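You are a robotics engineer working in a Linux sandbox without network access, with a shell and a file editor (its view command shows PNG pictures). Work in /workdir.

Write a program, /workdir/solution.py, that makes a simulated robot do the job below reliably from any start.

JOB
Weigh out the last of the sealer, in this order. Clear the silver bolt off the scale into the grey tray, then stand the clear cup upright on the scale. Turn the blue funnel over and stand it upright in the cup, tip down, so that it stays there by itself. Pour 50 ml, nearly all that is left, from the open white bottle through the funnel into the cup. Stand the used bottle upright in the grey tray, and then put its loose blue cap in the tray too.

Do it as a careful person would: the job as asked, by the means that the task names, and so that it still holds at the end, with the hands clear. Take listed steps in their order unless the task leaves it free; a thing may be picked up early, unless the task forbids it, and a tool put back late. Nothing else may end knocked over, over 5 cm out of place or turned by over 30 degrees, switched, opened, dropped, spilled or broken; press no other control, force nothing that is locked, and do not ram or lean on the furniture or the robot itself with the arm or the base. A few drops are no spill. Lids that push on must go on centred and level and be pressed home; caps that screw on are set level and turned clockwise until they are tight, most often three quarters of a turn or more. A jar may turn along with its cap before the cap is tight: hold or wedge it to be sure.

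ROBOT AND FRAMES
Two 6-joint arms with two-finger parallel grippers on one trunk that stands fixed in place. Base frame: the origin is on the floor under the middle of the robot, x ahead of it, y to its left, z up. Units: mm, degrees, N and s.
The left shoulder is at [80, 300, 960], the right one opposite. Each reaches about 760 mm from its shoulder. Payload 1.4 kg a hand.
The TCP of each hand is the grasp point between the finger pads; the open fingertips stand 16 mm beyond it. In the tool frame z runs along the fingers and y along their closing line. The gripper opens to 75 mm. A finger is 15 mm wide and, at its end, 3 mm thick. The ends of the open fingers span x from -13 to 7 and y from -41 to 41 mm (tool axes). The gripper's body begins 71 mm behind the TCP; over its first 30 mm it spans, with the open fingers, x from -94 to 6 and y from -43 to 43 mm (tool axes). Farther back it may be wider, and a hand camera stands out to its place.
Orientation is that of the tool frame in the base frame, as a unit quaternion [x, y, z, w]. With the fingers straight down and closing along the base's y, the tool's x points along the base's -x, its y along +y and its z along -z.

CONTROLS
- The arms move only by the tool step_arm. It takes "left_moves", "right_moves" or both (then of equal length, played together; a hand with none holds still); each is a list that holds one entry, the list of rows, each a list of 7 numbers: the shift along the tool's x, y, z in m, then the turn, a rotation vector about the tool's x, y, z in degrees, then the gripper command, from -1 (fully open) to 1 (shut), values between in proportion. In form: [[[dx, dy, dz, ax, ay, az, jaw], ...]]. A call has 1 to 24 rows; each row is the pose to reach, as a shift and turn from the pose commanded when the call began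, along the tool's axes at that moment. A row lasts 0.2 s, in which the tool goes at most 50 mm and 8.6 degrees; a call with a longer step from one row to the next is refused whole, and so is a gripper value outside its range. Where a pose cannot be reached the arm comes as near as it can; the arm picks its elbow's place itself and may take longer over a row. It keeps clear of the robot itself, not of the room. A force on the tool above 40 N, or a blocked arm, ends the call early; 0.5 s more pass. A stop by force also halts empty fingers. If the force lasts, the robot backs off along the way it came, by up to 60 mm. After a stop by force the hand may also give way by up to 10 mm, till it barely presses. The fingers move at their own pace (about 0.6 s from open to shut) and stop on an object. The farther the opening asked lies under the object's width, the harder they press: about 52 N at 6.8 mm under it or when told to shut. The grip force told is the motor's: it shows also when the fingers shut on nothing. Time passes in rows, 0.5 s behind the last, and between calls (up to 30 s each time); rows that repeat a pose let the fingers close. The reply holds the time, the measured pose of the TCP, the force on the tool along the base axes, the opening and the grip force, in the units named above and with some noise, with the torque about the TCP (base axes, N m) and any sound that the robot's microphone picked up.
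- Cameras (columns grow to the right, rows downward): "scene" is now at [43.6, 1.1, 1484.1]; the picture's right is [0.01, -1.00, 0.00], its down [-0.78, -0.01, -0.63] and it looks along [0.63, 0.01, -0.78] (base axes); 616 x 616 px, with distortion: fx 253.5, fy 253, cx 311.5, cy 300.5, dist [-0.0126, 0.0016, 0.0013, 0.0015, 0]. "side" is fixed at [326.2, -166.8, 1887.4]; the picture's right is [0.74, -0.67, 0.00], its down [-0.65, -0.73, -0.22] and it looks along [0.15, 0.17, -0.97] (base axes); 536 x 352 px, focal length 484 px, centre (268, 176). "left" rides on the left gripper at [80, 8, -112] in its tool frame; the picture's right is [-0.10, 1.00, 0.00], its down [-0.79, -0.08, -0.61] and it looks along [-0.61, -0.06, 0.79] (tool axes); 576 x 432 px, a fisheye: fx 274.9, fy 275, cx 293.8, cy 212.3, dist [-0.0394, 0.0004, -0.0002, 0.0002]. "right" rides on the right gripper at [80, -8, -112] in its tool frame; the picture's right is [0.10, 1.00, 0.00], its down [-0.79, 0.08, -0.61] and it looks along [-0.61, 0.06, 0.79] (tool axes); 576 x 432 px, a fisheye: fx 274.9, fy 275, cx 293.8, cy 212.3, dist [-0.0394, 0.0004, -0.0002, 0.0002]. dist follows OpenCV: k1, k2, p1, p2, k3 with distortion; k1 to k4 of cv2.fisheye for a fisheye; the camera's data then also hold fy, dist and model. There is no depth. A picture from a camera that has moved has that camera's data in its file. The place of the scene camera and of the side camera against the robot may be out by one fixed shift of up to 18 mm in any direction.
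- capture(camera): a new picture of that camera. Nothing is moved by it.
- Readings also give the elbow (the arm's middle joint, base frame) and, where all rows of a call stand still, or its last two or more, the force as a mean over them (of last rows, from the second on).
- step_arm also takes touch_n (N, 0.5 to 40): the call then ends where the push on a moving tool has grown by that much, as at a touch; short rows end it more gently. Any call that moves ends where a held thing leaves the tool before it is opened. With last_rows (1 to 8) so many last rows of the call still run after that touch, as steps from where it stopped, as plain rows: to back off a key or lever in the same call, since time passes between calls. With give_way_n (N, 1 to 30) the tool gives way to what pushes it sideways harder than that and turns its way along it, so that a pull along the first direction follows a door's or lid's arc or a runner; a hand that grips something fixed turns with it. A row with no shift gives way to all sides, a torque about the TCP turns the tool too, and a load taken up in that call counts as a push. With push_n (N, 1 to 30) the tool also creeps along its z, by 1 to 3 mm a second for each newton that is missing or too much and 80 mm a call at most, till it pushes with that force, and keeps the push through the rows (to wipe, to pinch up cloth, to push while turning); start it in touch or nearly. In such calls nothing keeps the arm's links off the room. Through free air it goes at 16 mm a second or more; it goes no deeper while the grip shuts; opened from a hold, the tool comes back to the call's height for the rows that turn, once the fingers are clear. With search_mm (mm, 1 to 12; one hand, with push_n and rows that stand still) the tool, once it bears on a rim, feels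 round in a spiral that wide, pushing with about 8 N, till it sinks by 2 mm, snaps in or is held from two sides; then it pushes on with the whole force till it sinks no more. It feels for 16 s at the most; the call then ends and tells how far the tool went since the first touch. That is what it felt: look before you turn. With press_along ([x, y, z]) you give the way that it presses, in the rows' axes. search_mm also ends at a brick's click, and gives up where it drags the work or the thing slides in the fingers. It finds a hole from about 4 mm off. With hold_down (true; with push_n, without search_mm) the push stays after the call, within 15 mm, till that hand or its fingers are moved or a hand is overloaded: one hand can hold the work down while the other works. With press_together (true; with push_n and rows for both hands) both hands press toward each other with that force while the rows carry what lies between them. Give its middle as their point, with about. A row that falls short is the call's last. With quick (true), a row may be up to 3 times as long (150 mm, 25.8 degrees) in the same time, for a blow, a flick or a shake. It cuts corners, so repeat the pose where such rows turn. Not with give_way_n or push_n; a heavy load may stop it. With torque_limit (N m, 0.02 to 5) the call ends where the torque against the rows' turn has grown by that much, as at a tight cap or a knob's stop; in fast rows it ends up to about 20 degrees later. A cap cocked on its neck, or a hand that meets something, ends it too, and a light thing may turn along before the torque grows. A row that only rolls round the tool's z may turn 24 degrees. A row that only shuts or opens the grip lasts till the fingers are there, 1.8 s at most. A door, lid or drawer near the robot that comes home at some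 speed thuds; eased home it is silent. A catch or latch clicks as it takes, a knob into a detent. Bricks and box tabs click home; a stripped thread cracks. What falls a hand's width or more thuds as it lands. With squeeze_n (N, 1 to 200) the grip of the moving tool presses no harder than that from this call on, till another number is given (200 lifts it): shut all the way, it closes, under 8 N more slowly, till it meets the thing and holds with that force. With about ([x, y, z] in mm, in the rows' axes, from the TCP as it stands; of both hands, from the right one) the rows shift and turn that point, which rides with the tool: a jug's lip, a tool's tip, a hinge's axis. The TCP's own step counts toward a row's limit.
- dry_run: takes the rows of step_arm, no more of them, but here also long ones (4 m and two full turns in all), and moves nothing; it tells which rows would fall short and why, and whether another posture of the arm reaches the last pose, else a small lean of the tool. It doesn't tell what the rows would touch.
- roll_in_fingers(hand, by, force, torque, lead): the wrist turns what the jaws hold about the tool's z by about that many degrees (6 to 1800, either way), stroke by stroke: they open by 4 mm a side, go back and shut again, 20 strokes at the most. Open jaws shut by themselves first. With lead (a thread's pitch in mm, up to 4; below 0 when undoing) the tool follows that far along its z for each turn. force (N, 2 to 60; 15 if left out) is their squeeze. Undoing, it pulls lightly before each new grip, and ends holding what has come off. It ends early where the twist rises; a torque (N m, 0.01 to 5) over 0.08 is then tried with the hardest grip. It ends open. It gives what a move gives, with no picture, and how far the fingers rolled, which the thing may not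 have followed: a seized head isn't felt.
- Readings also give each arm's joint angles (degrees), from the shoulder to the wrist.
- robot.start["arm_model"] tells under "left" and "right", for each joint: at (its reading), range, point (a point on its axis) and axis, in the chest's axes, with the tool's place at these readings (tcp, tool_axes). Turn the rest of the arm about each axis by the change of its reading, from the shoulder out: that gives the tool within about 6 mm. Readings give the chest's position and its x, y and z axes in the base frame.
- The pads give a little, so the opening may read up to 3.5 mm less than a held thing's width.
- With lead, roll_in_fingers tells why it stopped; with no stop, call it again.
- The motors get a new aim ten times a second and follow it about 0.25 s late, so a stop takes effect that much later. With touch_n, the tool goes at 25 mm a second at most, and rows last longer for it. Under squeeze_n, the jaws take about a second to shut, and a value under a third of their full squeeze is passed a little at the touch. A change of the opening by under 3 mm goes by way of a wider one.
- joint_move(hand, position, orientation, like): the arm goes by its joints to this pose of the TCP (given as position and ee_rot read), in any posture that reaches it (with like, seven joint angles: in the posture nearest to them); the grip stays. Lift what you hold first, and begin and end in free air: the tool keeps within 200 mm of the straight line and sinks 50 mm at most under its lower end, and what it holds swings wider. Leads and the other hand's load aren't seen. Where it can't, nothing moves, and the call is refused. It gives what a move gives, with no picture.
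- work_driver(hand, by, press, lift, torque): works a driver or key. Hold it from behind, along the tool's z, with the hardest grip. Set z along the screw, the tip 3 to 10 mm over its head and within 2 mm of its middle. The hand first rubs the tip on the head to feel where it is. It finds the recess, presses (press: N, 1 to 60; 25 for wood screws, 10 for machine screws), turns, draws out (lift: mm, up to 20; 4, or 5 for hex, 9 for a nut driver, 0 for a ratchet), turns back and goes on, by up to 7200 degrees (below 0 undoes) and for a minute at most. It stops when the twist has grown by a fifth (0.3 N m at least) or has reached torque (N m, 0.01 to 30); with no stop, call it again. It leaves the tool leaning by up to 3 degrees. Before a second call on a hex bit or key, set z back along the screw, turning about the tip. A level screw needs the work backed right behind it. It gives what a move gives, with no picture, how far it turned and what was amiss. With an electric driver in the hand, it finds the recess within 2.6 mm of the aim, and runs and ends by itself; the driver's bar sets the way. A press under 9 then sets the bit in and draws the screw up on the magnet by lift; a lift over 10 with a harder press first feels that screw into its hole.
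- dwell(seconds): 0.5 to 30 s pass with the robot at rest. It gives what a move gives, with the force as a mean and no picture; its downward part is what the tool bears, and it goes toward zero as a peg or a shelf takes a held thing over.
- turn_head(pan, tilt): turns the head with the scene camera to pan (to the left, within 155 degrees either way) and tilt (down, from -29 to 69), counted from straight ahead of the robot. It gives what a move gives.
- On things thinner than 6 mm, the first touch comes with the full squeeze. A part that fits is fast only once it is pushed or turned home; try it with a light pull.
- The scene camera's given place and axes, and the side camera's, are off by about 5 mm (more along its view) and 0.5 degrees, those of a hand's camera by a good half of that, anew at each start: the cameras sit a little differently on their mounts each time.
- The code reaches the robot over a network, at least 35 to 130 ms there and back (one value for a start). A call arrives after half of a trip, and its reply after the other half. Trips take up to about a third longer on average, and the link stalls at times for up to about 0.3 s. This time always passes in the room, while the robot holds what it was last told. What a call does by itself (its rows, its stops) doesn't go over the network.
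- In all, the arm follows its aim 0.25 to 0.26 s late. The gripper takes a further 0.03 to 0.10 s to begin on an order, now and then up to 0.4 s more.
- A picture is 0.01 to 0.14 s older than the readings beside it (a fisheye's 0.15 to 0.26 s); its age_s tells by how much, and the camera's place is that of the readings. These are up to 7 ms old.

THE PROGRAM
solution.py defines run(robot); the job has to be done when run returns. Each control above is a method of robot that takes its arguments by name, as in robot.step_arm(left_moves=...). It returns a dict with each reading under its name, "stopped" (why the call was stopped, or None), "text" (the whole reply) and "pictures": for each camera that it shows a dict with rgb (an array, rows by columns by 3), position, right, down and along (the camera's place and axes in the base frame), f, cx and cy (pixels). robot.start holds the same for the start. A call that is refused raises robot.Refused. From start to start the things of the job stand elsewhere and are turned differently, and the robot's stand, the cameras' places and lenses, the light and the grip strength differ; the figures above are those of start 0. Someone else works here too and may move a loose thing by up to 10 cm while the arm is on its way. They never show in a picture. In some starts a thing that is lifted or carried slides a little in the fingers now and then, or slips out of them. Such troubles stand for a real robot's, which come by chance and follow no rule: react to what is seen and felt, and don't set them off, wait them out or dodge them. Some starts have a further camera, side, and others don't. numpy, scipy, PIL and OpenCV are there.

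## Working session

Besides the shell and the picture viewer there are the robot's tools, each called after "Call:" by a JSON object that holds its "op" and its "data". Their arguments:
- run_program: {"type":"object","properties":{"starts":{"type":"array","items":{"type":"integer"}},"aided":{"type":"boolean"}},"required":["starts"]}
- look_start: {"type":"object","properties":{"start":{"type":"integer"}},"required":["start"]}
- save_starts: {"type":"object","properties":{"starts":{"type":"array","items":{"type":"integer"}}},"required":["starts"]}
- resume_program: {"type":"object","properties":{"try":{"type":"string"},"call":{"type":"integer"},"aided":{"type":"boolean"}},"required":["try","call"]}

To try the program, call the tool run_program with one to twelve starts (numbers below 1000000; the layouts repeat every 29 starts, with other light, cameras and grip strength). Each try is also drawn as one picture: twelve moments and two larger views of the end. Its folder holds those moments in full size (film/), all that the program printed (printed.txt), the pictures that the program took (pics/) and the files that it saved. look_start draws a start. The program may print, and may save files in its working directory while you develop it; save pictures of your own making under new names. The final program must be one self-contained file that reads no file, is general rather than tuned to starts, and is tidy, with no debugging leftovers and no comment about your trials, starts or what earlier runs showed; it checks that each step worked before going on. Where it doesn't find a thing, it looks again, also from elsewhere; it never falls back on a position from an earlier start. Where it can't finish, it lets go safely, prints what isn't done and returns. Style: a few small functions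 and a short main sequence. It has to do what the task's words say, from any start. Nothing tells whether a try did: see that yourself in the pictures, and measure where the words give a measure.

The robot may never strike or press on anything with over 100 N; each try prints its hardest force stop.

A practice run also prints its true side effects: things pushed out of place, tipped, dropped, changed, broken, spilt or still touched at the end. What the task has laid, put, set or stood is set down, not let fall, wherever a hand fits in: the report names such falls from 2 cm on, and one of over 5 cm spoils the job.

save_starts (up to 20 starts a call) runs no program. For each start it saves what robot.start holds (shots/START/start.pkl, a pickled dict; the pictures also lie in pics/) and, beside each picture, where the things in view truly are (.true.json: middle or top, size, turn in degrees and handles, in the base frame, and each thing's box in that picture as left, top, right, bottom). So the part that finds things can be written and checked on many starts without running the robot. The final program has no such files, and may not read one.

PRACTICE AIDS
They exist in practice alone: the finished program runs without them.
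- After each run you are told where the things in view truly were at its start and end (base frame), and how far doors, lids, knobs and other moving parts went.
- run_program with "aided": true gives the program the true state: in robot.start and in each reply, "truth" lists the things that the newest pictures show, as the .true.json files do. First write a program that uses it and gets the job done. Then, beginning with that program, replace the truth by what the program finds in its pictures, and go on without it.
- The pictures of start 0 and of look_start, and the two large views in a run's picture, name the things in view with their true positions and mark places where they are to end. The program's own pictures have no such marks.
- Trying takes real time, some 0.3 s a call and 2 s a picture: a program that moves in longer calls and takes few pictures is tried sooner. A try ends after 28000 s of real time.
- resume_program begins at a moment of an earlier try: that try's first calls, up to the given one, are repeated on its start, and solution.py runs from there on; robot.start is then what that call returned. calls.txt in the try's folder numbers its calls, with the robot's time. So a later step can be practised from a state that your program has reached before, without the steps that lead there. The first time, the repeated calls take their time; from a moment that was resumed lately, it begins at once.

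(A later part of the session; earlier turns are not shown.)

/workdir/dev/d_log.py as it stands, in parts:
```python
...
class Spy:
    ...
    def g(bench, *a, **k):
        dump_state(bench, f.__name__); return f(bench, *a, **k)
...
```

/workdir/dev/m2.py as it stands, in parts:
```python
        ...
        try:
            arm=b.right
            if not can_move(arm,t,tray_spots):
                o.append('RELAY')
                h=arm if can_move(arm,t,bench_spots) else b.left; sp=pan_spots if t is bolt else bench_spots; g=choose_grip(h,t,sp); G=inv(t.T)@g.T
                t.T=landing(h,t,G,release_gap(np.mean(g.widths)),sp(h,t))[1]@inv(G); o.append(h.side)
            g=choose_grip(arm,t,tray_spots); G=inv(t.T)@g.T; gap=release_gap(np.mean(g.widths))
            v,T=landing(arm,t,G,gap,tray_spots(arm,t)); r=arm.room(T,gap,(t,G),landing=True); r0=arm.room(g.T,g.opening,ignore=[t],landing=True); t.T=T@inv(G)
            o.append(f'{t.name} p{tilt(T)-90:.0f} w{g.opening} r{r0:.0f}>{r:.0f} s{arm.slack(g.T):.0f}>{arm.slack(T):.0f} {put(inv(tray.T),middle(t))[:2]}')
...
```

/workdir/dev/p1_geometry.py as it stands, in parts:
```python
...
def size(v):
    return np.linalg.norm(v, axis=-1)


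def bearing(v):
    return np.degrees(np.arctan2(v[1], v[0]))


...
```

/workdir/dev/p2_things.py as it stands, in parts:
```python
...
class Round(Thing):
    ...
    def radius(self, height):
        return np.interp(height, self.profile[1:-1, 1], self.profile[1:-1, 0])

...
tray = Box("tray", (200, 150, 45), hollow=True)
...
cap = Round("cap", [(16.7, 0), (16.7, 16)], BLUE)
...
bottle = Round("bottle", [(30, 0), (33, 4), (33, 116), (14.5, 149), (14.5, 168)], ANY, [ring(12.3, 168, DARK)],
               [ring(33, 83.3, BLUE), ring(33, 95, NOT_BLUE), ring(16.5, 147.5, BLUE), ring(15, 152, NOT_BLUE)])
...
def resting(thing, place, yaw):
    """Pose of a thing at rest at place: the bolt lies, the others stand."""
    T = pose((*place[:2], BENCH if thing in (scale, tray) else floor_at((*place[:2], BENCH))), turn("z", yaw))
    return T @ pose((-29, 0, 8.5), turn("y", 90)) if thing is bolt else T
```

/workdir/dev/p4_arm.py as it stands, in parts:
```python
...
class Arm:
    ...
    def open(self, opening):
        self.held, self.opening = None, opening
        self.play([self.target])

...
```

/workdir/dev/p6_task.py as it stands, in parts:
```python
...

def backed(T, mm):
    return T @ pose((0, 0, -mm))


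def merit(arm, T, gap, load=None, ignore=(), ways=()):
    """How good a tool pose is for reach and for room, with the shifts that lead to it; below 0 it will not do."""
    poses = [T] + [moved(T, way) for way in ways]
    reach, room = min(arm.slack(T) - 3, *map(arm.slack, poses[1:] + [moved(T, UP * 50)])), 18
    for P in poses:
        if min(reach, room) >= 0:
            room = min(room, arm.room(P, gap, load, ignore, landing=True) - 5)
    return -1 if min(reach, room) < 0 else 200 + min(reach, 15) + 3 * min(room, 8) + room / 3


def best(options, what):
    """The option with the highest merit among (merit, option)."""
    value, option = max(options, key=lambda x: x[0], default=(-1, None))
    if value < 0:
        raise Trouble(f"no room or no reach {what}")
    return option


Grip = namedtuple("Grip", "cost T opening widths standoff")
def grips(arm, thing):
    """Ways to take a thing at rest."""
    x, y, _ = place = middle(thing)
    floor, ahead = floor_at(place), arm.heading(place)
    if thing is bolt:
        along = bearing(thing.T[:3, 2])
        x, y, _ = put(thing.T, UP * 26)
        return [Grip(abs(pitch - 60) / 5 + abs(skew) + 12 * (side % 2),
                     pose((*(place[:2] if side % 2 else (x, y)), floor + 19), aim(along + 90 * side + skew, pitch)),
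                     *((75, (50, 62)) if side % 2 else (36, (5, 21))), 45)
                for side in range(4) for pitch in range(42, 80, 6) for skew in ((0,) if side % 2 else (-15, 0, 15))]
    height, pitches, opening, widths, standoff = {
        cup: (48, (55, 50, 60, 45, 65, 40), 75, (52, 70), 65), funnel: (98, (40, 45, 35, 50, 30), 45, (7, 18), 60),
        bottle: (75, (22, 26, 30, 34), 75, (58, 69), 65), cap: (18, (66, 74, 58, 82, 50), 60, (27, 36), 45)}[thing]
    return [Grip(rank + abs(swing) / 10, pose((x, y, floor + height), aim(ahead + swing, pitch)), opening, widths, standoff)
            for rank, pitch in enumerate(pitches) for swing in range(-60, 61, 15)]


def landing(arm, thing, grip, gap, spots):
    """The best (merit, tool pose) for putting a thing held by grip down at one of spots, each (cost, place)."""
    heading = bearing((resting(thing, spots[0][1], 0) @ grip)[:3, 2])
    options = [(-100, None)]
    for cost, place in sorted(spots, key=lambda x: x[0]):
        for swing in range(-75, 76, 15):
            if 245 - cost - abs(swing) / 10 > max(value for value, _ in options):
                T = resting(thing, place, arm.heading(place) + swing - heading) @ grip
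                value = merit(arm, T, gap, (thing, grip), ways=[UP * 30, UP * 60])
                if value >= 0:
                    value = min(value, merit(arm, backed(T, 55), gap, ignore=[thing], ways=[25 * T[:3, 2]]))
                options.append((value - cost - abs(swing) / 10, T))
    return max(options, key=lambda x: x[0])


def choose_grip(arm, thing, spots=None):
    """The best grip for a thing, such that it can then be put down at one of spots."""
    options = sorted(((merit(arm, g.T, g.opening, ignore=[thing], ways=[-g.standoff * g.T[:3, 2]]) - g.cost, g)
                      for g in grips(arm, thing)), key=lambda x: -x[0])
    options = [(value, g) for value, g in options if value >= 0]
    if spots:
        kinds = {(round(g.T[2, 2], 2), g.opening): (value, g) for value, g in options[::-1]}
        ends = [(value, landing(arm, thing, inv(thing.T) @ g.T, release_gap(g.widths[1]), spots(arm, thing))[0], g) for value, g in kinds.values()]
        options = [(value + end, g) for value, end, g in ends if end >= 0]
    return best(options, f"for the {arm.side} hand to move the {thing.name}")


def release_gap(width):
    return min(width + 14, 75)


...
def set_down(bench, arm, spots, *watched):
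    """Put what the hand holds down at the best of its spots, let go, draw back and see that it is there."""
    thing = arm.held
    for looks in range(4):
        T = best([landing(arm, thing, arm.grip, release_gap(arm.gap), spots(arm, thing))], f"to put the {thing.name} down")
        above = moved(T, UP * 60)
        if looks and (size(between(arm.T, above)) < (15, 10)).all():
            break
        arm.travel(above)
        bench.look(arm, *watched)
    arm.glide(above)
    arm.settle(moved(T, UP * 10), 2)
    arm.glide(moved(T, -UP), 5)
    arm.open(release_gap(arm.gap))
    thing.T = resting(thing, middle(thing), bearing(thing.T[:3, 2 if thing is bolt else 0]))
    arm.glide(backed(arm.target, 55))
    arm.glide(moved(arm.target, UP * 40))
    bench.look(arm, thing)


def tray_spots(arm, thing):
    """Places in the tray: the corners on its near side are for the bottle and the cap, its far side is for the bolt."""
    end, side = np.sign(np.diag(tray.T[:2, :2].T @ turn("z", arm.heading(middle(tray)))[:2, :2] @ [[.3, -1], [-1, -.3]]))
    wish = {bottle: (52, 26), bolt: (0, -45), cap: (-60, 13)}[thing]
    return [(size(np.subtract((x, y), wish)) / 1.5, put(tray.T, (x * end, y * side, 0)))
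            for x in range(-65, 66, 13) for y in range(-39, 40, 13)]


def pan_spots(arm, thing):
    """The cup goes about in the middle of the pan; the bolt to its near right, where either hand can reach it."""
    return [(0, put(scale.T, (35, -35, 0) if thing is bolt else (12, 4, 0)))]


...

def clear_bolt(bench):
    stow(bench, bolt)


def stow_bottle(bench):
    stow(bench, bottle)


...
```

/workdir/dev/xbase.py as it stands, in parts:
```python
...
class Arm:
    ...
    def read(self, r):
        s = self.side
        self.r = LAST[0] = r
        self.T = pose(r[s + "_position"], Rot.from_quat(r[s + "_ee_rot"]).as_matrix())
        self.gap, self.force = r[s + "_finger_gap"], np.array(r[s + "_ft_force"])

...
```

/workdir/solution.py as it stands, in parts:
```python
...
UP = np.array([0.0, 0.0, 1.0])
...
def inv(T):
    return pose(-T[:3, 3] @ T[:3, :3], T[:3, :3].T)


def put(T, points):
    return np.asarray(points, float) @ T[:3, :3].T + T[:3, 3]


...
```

```bash
cd /workdir/dev; python3 - <<'E'
s=open('p6_task.py').read()
a=s.index("def landing("); b=s.index("def choose_grip(")
s=s[:a]+'''def landing(arm, thing, grip, width, spots):
    """The best (merit, pose of the thing) for putting a thing held by grip down at one of spots, each (cost, place)."""
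    heading, gap = bearing((resting(thing, spots[0][1], 0) @ grip)[:3, 2]), release_gap(width)
    found = (-1, thing.T)
    for cost, place in sorted(spots, key=lambda x: x[0]):
        for swing in range(-75, 76, 15):
            if TOP_MERIT - cost - abs(swing) / 10 > found[0]:
                T = resting(thing, place, arm.heading(place) + swing - heading) @ grip
                value = merit(arm, T, gap, (thing, grip), ways=[UP * 30, UP * 60])
                if value >= 0:
                    value = min(value, merit(arm, backed(T, 55), gap, ignore=[thing], ways=[25 * T[:3, 2]]))
                found = max(found, (value - cost - abs(swing) / 10, T @ inv(grip)), key=lambda x: x[0])
    return found


'''+s[b:]
s=s.replace("inv(thing.T) @ g.T, release_gap(g.widths[1]), spots(arm, thing))[0]","inv(thing.T) @ g.T, np.mean(g.widths), spots(arm, thing))[0]")
s=s.replace('''T = best([landing(arm, thing, arm.grip, release_gap(arm.gap), spots(arm, thing))], f"to put the {thing.name} down")''','''T = best([landing(arm, thing, arm.grip, arm.gap, spots(arm, thing))], f"to put the {thing.name} down") @ arm.grip''')
s=s.replace("else 200 + min(reach, 15) + 3 * min(room, 8) + room / 3","else TOP_MERIT - max(12 - reach, 0) - (15 - room) ** 2 / 5").replace("UP * 50)])), 18","UP * 50)])), 15").replace("def backed(","TOP_MERIT = 250\n\n\ndef backed(")
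a=s.index("def tray_spots("); b=s.index("def pan_spots(")
s=s[:a]+'''TRAY_GRID = np.array(list(product(range(-65, 66, 13), range(-39, 40, 13), [0])))
TRAY_PLAN = {}


def share_tray(arm):
    """Think through each corner of the tray for the bottle, and keep the one that leaves most room for it and the cap."""
    was, plans = (bottle.T, cap.T), []
    for x, y in product((-52, 52), (-26, 26)):
        merits = []
        for thing, wish, reach in ((bottle, (x, y, 0), 27), (cap, (-x, 0, 0), 40)):
            spots = [(size(p - wish) / 10, put(tray.T, p)) for p in TRAY_GRID if size((p - wish) * (2, 1, 0)) < reach]
            holds = [arm.grip] if arm.held is thing else {round(g.T[2, 2], 2): inv(thing.T) @ g.T for g in grips(arm, thing)}.values()
            value, thing.T = max((landing(arm, thing, hold, 2 * thing.radius(10), spots) for hold in holds), key=lambda x: x[0])
            merits.append(value)
        plans.append((min(merits) + sum(merits) / 10, {thing: put(inv(tray.T), thing.T[:3, 3]) for thing in (bottle, cap)}))
        bottle.T, cap.T = was
    TRAY_PLAN.update(max(plans, key=lambda x: x[0])[1])


def tray_spots(arm, thing):
    """Places in the tray: near the planned one, or for the bolt, away from those of the others."""
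    if thing in TRAY_PLAN:
        costs = size(TRAY_GRID - TRAY_PLAN[thing])
    else:
        costs = sum((95 - size(TRAY_GRID - place)).clip(0) ** 2 / 20 for place in TRAY_PLAN.values()).clip(0, 150)
    return list(zip(costs, put(tray.T, TRAY_GRID)))


'''+s[b:]
s=s.replace('''def clear_bolt(bench):
''','''def clear_bolt(bench):
    share_tray(bench.right)
''').replace('''def stow_bottle(bench):
''','''def stow_bottle(bench):
    share_tray(bench.right)
''')
s=s.replace("(22, 26, 30, 34)","(26, 22, 30, 34)").replace("Grip(rank + abs(swing) / 10","Grip(2 * rank + abs(swing) / 10")
open('p6_task.py','w').write(s)
s=open('m2.py').read()
s=s.replace("            arm=b.right\n","            arm=b.right\n            if t is bolt: share_tray(arm); o.append('%.0fs'%(time.time()-t0))\n")
s=s.replace("landing(h,t,G,release_gap(np.mean(g.widths)),sp(h,t))[1]@inv(G)","landing(h,t,G,np.mean(g.widths),sp(h,t))[1]").replace("            v,T=landing(arm,t,G,gap,tray_spots(arm,t));","            if t is bottle: arm.held,arm.grip=t,G; share_tray(arm); arm.held=None\n            T=best([landing(arm,t,G,np.mean(g.widths),tray_spots(arm,t))],'')@G;")
open('m2.py','w').write(s)
E
export OMP_NUM_THREADS=1; timeout 560 python3 m2.py "[24,27,3,8,26,31,40,51,55,56,69,79,84]" > o1 & timeout 560 python3 m2.py "[0,1,2,4,5,6,7,9,10,11,12,13,14]" > o2; wait; sort -n o1 o2 | sed 's/ s[0-9]*>[0-9]*//g; s/bottle/bot/'
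```

```text
0 8s bolt p48 w36 r23>8 [ 52. -26.] bot p26 w75 r31>22 [-39. -13.] cap p50 w60 r22>7 [39. 26.] 28s
1 wake 23/23 11s bolt p60 w75 r23>7 [  0. -39.] bot p26 w75 r31>18 [39. 13.] cap p58 w60 r22>9 [-52.   0.] 29s
2 wake 9/9 6s bolt p42 w36 r14>17 [-13.  13.] bot p26 w75 r31>7 [-52.  26.] cap p58 w60 r22>16 [ 39. -26.] 22s
3 10s bolt p66 w36 r22>15 [-52.  26.] bot p26 w75 r31>20 [39. 13.] cap p66 w60 r21>8 [-52. -26.] 34s
4 wake 10/10 15s bolt p42 w36 r24>14 [52. 26.] bot p26 w75 r31>22 [-39.  13.] cap p66 w60 r21>8 [ 39. -26.] 36s
5 11s bolt p48 w36 r23>5 [-13.  39.] bot p26 w75 r31>22 [-39. -13.] cap p58 w60 r22>15 [52.  0.] 25s
6 5s bolt p48 w36 r23>20 [  0. -13.] bot p26 w75 r31>11 [ 52. -26.] cap p50 w60 r22>11 [-52. -13.] 23s
7 4s RELAY left bolt p42 w36 r24>17 [ 39. -13.] bot p26 w75 r31>5 [ 39. -26.] cap p50 w60 r22>10 [-39.  26.] 17s
8 8s bolt p42 w36 r14>5 [  0. -39.] bot p26 w75 r31>20 [39. 13.] cap p50 w60 r22>16 [-39.  13.] 17s
9 wake 25/25 8s RELAY left bolt p42 w75 r24>13 [ 26. -26.] bot p26 w75 r31>11 [-52. -26.] cap p58 w60 r22>17 [39. 26.] 17s
10 6s bolt p54 w36 r23>9 [-52. -39.] bot p34 w75 r35>11 [-52.  26.] cap p58 w60 r22>20 [39.  0.] 14s
11 4s bolt p54 w36 r23>19 [39. 13.] bot p26 w75 r31>5 [39. 26.] cap p66 w60 r21>8 [-52.  39.] 26s
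12 5s bolt p48 w36 r23>9 [-13. -26.] bot p26 w75 r31>10 [-52.  26.] cap p58 w60 r22>18 [ 39. -13.] 15s
13 10s bolt p48 w75 r23>7 [26. 26.] bot p26 w75 r31>12 [ 39. -26.] cap p58 w60 r22>12 [-52.   0.] 21s
14 wake 12/12 10s bolt p60 w36 r23>6 [-65.  39.] bot p26 w75 r31>12 [-39. -26.] cap p50 w60 r22>12 [52.  0.] 21s
24 wake 27/27 10s bolt p48 w36 r23>9 [ -0. -39.] bot p26 w75 r31>12 [39. 26.] cap p58 w60 r22>15 [-52.  13.] 29s
26 wake 14/14 5s RELAY left bolt p48 w36 r23>6 [-13.  39.] bot p26 w75 r31>11 [ 52. -26.] RELAY right TROUBLE cap 20s
27 wake 29/29 6s bolt p54 w36 r23>11 [-13.  39.] bot p26 w75 r31>12 [-39. -26.] cap p58 w60 r22>16 [52.  0.] 18s
31 wake 9/9 3s bolt p42 w36 r23>12 [-39. -13.] bot p26 w75 r31>12 [ 39. -26.] RELAY right TROUBLE cap 10s
40 6s bolt p60 w75 r23>7 [39. 39.] bot p26 w75 r31>12 [ 52. -26.] cap p50 w60 r22>11 [-39.  26.] 18s
51 4s RELAY left bolt p48 w36 r23>7 [-13.  26.] bot p26 w75 r31>22 [ 39. -13.] RELAY right TROUBLE cap 9s
55 wake 14/14 4s RELAY left bolt p60 w75 r23>17 [52.  0.] RELAY right TROUBLE bot 13s
56 wake 29/29 6s bolt p54 w36 r23>6 [-13. -39.] bot p30 w75 r40>11 [ 52. -26.] RELAY right TROUBLE cap 25s
69 7s bolt p60 w36 r23>5 [52. 39.] bot p26 w75 r31>7 [ 52. -26.] cap p50 w60 r22>10 [-39.  26.] 23s
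79 5s bolt p42 w75 r24>6 [-26.  13.] RELAY right TROUBLE bot 10s
84 wake 14/14 4s RELAY left bolt p48 w36 r23>5 [  0. -39.] RELAY right TROUBLE bot 11s
```

```bash
cd /workdir/dev; ls -la; wc -l p*.py; cat p1_geometry.py p2_things.py
```

```text
total 134652
drwxr-xr-x 3 agent agent     4096 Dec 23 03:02 .
drwxr-xr-x 7 agent agent     4096 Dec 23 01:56 ..
-rw-r--r-- 1 agent agent     2144 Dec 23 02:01 Ts4.pkl
-rw-r--r-- 1 agent agent  3136029 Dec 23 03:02 a.png
-rw-r--r-- 1 agent agent      598 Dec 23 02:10 build.py
-rw-r--r-- 1 agent agent     1334 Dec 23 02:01 c1.py
-rw-r--r-- 1 agent agent     3061 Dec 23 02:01 c2.py
-rw-r--r-- 1 agent agent     1256 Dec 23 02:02 c3.py
-rw-r--r-- 1 agent agent     1812 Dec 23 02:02 c4.py
-rw-r--r-- 1 agent agent     4492 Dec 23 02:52 d_log.py
-rw-r--r-- 1 agent agent 50505808 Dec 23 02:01 fit4.pkl
-rw-r--r-- 1 agent agent      672 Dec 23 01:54 geo.py
-rw-r--r-- 1 agent agent     1490 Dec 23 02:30 k1.py
-rw-r--r-- 1 agent agent     1068 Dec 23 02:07 k2.py
-rw-r--r-- 1 agent agent     2275 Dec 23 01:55 kin.py
-rw-r--r-- 1 agent agent     3296 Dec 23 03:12 m2.py
-rw-r--r-- 1 agent agent   497893 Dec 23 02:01 masks.pkl
-rw-r--r-- 1 agent agent     3804 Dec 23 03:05 mock.py
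-rw-r--r-- 1 agent agent     1545 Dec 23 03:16 o1
-rw-r--r-- 1 agent agent     1702 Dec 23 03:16 o2
drwxr-xr-x 2 agent agent     4096 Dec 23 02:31 old1
-rw-r--r-- 1 agent agent      275 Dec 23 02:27 ov.py
-rw-r--r-- 1 agent agent     4362 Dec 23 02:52 p1_geometry.py
-rw-r--r-- 1 agent agent     6983 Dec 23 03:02 p2_things.py
-rw-r--r-- 1 agent agent     9620 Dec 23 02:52 p3_vision.py
-rw-r--r-- 1 agent agent     8241 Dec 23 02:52 p4_arm.py
-rw-r--r-- 1 agent agent     8732 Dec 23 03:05 p5_look.py
-rw-r--r-- 1 agent agent    15662 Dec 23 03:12 p6_task.py
-rw-r--r-- 1 agent agent  3189632 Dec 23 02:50 patches.pkl
-rw-r--r-- 1 agent agent      594 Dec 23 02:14 r1.py
-rw-r--r-- 1 agent agent      425 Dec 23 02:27 r2.py
-rw-r--r-- 1 agent agent     1436 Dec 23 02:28 r3.py
-rw-r--r-- 1 agent agent      807 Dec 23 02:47 r4.py
-rw-r--r-- 1 agent agent      898 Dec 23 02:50 r5.py
-rw-r--r-- 1 agent agent     2813 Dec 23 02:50 r6.py
-rw-r--r-- 1 agent agent      212 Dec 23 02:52 r7.py
-rw-r--r-- 1 agent agent      730 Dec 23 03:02 r8.py
-rw-r--r-- 1 agent agent  3593516 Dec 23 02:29 rect6.pkl
-rw-r--r-- 1 agent agent     1181 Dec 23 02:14 rp.py
-rw-r--r-- 1 agent agent     1651 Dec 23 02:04 t1.py
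-rw-r--r-- 1 agent agent      468 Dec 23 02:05 t2.py
-rw-r--r-- 1 agent agent     2309 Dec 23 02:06 t3.py
-rw-r--r-- 1 agent agent      282 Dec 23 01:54 tr.py
-rw-r--r-- 1 agent agent     6273 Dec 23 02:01 v0.py
-rw-r--r-- 1 agent agent      766 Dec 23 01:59 view.py
-rw-r--r-- 1 agent agent 34865802 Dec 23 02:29 views6.pkl
-rw-r--r-- 1 agent agent 41837611 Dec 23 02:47 views7.pkl
-rw-r--r-- 1 agent agent     1543 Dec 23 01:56 x1.py
-rw-r--r-- 1 agent agent      953 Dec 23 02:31 x_pour.py
-rw-r--r-- 1 agent agent      432 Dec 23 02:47 x_spill.py
-rw-r--r-- 1 agent agent     2075 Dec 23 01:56 xbase.py
  116 p1_geometry.py
  146 p2_things.py
  174 p3_vision.py
  171 p4_arm.py
  169 p5_look.py
  365 p6_task.py
 1141 total
"""Weigh out 50 ml of sealer: clear the scale, set up cup and funnel, pour, tidy up.

Things are found by fitting their outlines to the edges in the pictures. Poses are 4 x 4 matrices; units are mm and
degrees.
"""
from collections import namedtuple
from contextlib import suppress
from functools import lru_cache
from itertools import product

import cv2
import numpy as np
from scipy.spatial import cKDTree
from scipy.spatial.transform import Rotation

BENCH = 800.0
UP = np.array([0.0, 0.0, 1.0])


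class Trouble(Exception):
    """A step could not be done."""


# ---------------------------------------------------------------- poses and arm geometry

def turn(axis, degrees):
    c, s = np.cos(np.radians(degrees)), np.sin(np.radians(degrees))
    return np.array({"x": [[1, 0, 0], [0, c, -s], [0, s, c]], "y": [[c, 0, s], [0, 1, 0], [-s, 0, c]],
                     "z": [[c, -s, 0], [s, c, 0], [0, 0, 1]]}[axis])


def pose(place=(0, 0, 0), axes=np.eye(3)):
    T = np.eye(4)
    T[:3, :3], T[:3, 3] = axes, place
    return T


def inv(T):
    return pose(-T[:3, 3] @ T[:3, :3], T[:3, :3].T)


def put(T, points):
    return np.asarray(points, float) @ T[:3, :3].T + T[:3, 3]


def moved(T, shift, spin=(0, 0, 0)):
    """T shifted, and turned about its own origin, along the base axes."""
    return pose(T[:3, 3] + shift, Rotation.from_rotvec(spin, degrees=True).as_matrix() @ T[:3, :3])


def between(A, B):
    """The shift and the spin that move A to B."""
    return B[:3, 3] - A[:3, 3], Rotation.from_matrix(B[:3, :3] @ A[:3, :3].T).as_rotvec(degrees=True)


def size(v):
    return np.linalg.norm(v, axis=-1)


def bearing(v):
    return np.degrees(np.arctan2(v[1], v[0]))


def tilt(T):
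    return np.degrees(np.arccos(np.clip(T[2, 2], -1, 1)))


def aim(heading, pitch, roll=0.0):
    """Tool axes with the fingers toward heading and pitch degrees below level."""
    return turn("z", heading) @ turn("y", 90 + pitch) @ turn("z", roll)


UPPER_ARM, FOREARM, ELBOW_BEND, WRIST = 264.0, 252.3, 13.76, 74.0
WRIST_TO_TCP = np.array([44.0, 0.0, 166.5])
LIMITS = np.array([[-140, -88, 24, -88, -88, -118], [140, 118, 175, 88, 88, 118]])


def forward(base, q):
    """Tool pose, wrist and elbow of the arm at base, at joint angles q."""
    swing = turn("z", q[0])
    elbow = base + swing @ ([20, 0, 0] + UPPER_ARM * turn("y", q[1]) @ UP)
    wrist = elbow + FOREARM * swing @ turn("y", q[1] + q[2] - ELBOW_BEND) @ UP
    link = swing @ turn("y", q[1] + q[2] + q[3])
    axes = link @ turn("x", q[4]) @ turn("z", q[5])
    return pose(wrist + WRIST * link @ UP + axes @ WRIST_TO_TCP, axes), wrist, elbow


def inverse(base, T):
    """Joint angles for tool pose T; the elbow comes out stretched where T is too far off."""
    w = put(T, -WRIST_TO_TCP) - base
    M = turn("z", -bearing(w)) @ T[:3, :3]
    pitch = (np.arctan2(M[0, 2], M[2, 2]) + 1) % (2 * np.pi) - 1
    out, up = size(w[:2]) - 20 - WRIST * np.sin(pitch), w[2] - WRIST * np.cos(pitch)
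    bend = np.arccos(np.clip((out ** 2 + up ** 2 - UPPER_ARM ** 2 - FOREARM ** 2) / (2 * UPPER_ARM * FOREARM), -1, 1))
    lean = np.arctan2(out, up) - np.arctan2(FOREARM * np.sin(bend), UPPER_ARM + FOREARM * np.cos(bend))
    q = np.degrees([0, lean, bend, pitch - lean - bend, -np.arcsin(M[1, 2].clip(-1, 1)), np.arctan2(M[1, 0], M[1, 1])])
    return q + [bearing(w), 0, ELBOW_BEND, -ELBOW_BEND, 0, 0]


def loft(*sections):
    """Points on a solid that runs through rectangles (z, x from, x to, y from, y to)."""
    cuts = np.vstack([np.linspace(a, b, int(abs(a[0] - b[0]) / 17) + 2) for a, b in zip(sections, sections[1:])])
    return np.array([(x, y, z) for z, x0, x1, y0, y1 in cuts for x in np.linspace(x0, x1, int((x1 - x0) / 25) + 2)
                     for y in np.linspace(y0, y1, int((y1 - y0) / 25) + 2)])


FINGER = loft((15, -10, 7, 0, 3), (-15, -32, 7, 0, 6), (-50, -62, 7, 2, 24), (-68, -78, 7, 2, 24))
HAND_BODY = [loft((-66, -94, 7, -45, 45), (-101, -94, 7, -45, 45)), loft((-101, -76, -12, -32, 32), (-200, -76, -12, -32, 32)),
             loft((-112, -12, 70, -12, 12), (-128, -12, 70, -12, 12)), loft((-104, 70, 100, -18, 18), (-134, 70, 100, -18, 18))]


def hand_parts(gap):
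    """Two fingers, gripper body, wrist, camera stalk and camera, as points in the tool frame."""
    finger = FINGER + [0, gap / 2, 0]
    return [finger, finger * [1, -1, 1]] + HAND_BODY


# ---------------------------------------------------------------- shapes of the things

# Kinds of edge: weights of the steps in brightness and in blueness toward the inside; 1 if either sign will do.
BLUE, NOT_BLUE, DARK, FAINT, ANY = (-.03, .15, 0), (.03, -.15, 0), (-.3, 0, 0), (-.8, 0, 0), (.4, 0, 1)


def edge(corners, kind, step=4.0):
    """Rows of point, direction and kind along a line through corners that has the inside on its left."""
    corners = np.asarray(corners, float)
    run = np.r_[0, np.cumsum(size(np.diff(corners, axis=0)))]
    at = np.linspace(0, run[-1], int(run[-1] / step) + 2)
    at = (at[1:] + at[:-1]) / 2
    here, ahead = (np.array([np.interp(s, run, c) for c in corners.T]).T for s in (at, at + .01))
    return np.c_[here, (ahead - here) * 100, np.tile(kind, (len(at), 1))]


def ring(radius, height, kind, middle=(0, 0)):
    a = np.linspace(0, 2 * np.pi, 73)
    return edge(np.c_[middle[0] + radius * np.cos(a), middle[1] + radius * np.sin(a), height + 0 * a], kind)


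def frame(width, length, radius, height, kind, middle=(0, 0)):
    corners = [(middle[0] + sx * (width / 2 - radius) + radius * np.cos(a),
                middle[1] + sy * (length / 2 - radius) + radius * np.sin(a), height)
               for k, (sx, sy) in enumerate([(1, 1), (-1, 1), (-1, -1), (1, -1)])
               for a in np.radians(90 * k + np.linspace(0, 90, 7))]
    return edge(corners + corners[:1], kind, 7.0)


def facing(rows, eye):
    """How far eye lies on the outer side of each piece of a level edge."""
    return np.cross(eye - rows[:, :3], rows[:, 3:6])[:, 2]


class Thing:
    """A thing at pose T, with its origin under its middle and its z upward when it stands."""

    def __init__(self, name, height, marks):
        self.name, self.height, self.marks = name, height, list(marks)
        self.T, self.lost = None, True

    def outline(self, eye, T):
        """The edges that it would show at T to a camera at eye."""
        rows = np.vstack(self.marks + self.silhouette(put(inv(T), eye)))
        return np.c_[put(T, rows[:, :3]), rows[:, 3:6] @ T[:3, :3].T, rows[:, 6:]]

    def distance(self, points):
        """How far points lie outside it."""
        p = put(inv(self.T), points)
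        beside, beyond = self.beside(p), np.maximum(-p[..., 2], p[..., 2] - self.height)
        return np.hypot(beside.clip(0), beyond.clip(0)) + np.maximum(beside, beyond).clip(None, 0)


class Box(Thing):
    def __init__(self, name, extent, marks=(), hollow=False):
        super().__init__(name, extent[2], marks)
        self.half, self.hollow = np.array(extent[:2]) / 2, hollow

    def beside(self, p):
        d = (abs(p[..., :2]) - self.half).max(-1)
        return abs(d + 2) - 2 if self.hollow else d

    def silhouette(self, eye):
        if not self.hollow:
            return []
        foot, rim, brim = (frame(*(2 * self.half - inset), 8, z, kind)
                           for inset, z, kind in ((1, 0, DARK), (0, self.height, DARK), (2, self.height, ANY)))
        return [foot[facing(foot, eye) > 0], rim[facing(rim, eye) < 0], brim[facing(brim, eye) > 60]]


class Round(Thing):
    """A solid of revolution with a profile of (radius, height); bands are rings seen on its near side only."""

    def __init__(self, name, profile, kind, marks=(), bands=()):
        super().__init__(name, profile[-1][1], marks)
        self.profile = np.array([(0, 0), *profile, (0, self.height)], float)
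        self.kind, self.bands = kind, bands
        self.rings = [ring(r, h, kind) for r, h in profile]
        self.skin = np.vstack([ring(self.radius(h), h, kind)[::3, :3] for h in np.linspace(0, self.height, 9)])

    def radius(self, height):
        return np.interp(height, self.profile[1:-1, 1], self.profile[1:-1, 0])

    def beside(self, p):
        return size(p[..., :2]) - self.radius(p[..., 2])

    def silhouette(self, eye):
        rows = [b[facing(b, eye) > .2 * size(eye[:2])] for b in self.bands]
        (r, h), (dr, dh) = self.profile[:-1].T, np.diff(self.profile, axis=0).T
        level = dh * r + dr * (eye[2] - h)
        for i, rim in enumerate(self.rings):
            toward = rim[:, :2] @ eye[:2] / r[i + 1]
            below, above = dh[i] * toward > level[i], dh[i + 1] * toward > level[i + 1]
            if dr[i] * dh[i + 1] > dh[i] * dr[i + 1]:
                rows += [rim[above & ~below], rim[below & ~above] * np.repeat([1, -1, 1], 3)]
            if abs(level[i]) < dh[i] * size(eye[:2]):
                for sign in (1, -1):
                    a = np.arctan2(eye[1], eye[0]) + sign * np.arccos(level[i] / (dh[i] * size(eye[:2])))
                    rows.append(edge([(s * np.cos(a), s * np.sin(a), z) for s, z in self.profile[i:i + 2][::sign]], self.kind))
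        return rows


DISPLAY = (0, -85.6)
TAB = [(58, -10.5, 1), (72, -10.5, 1), (77, -5.5, 1), (77, 5.5, 1), (72, 10.5, 1), (58, 10.5, 1)]
scale = Box("scale", (170, 220, 18), [frame(169, 219, 20, 18, ANY), frame(60, 23.5, 1, 18, ANY, DISPLAY),
                                      ring(9, 20, DARK, (55, -86))])
tray = Box("tray", (200, 150, 45), hollow=True)
bolt = Round("bolt", [(9.3, 0), (9.3, 7), (5, 7.1), (5, 58)], FAINT)
cup = Round("cup", [(25.5, 0), (33.8, 70)], FAINT)
cap = Round("cap", [(16.7, 0), (16.7, 16)], BLUE)
funnel = Round("funnel", [(57.3, 0), (57.3, 6.2), (8.2, 71), (5.2, 125)], BLUE, [edge(TAB, (*BLUE[:2], 1), 3.0)])
bottle = Round("bottle", [(30, 0), (33, 4), (33, 116), (14.5, 149), (14.5, 168)], ANY, [ring(12.3, 168, DARK)],
               [ring(33, 83.3, BLUE), ring(33, 95, NOT_BLUE), ring(16.5, 147.5, BLUE), ring(15, 152, NOT_BLUE)])

THINGS = [scale, tray, funnel, bottle, cap, cup, bolt]
# Space to keep out of, for the machines along the back of the bench, with its place from the scale.
MACHINES = {Box("spindle", (400, 1600, 140)): (365, 0, 0), Box("clamp", (400, 40, 135)): (295, -347, 0),
            Box("mould", (400, 600, 260)): (390, -420, 0)}
FINGER_EDGE = np.array([(8, 54.7, -41.6), (8, 43.5, -14.6), (8, 38.8, 12.8), (8, 37.5, 12.8), (-6.5, 37.5, 14.6),
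                        (-30, 38, -14.6), (-50.5, 39.3, -39.6)])
open_fingers = Box("fingers", (0, 0, 0), [edge(FINGER_EDGE, DARK, 2), edge(FINGER_EDGE[::-1] * [1, -1, 1], DARK, 2)])


def known():
    return [thing for thing in THINGS if thing.T is not None]


def middle(thing):
    return put(thing.T, UP * thing.height / 2)


def on_top(box, place, margin=0):
    return (abs(put(inv(box.T), place)[:2]) < box.half - margin).all()


def floor_at(place):
    """Height of what a thing at place would rest on."""
    return BENCH + max([0] + [z for box, z in ((scale, 18), (tray, 2.5)) if box.T is not None and on_top(box, place)])



def resting(thing, place, yaw):
    """Pose of a thing at rest at place: the bolt lies, the others stand."""
    T = pose((*place[:2], BENCH if thing in (scale, tray) else floor_at((*place[:2], BENCH))), turn("z", yaw))
    return T @ pose((-29, 0, 8.5), turn("y", 90)) if thing is bolt else T
```

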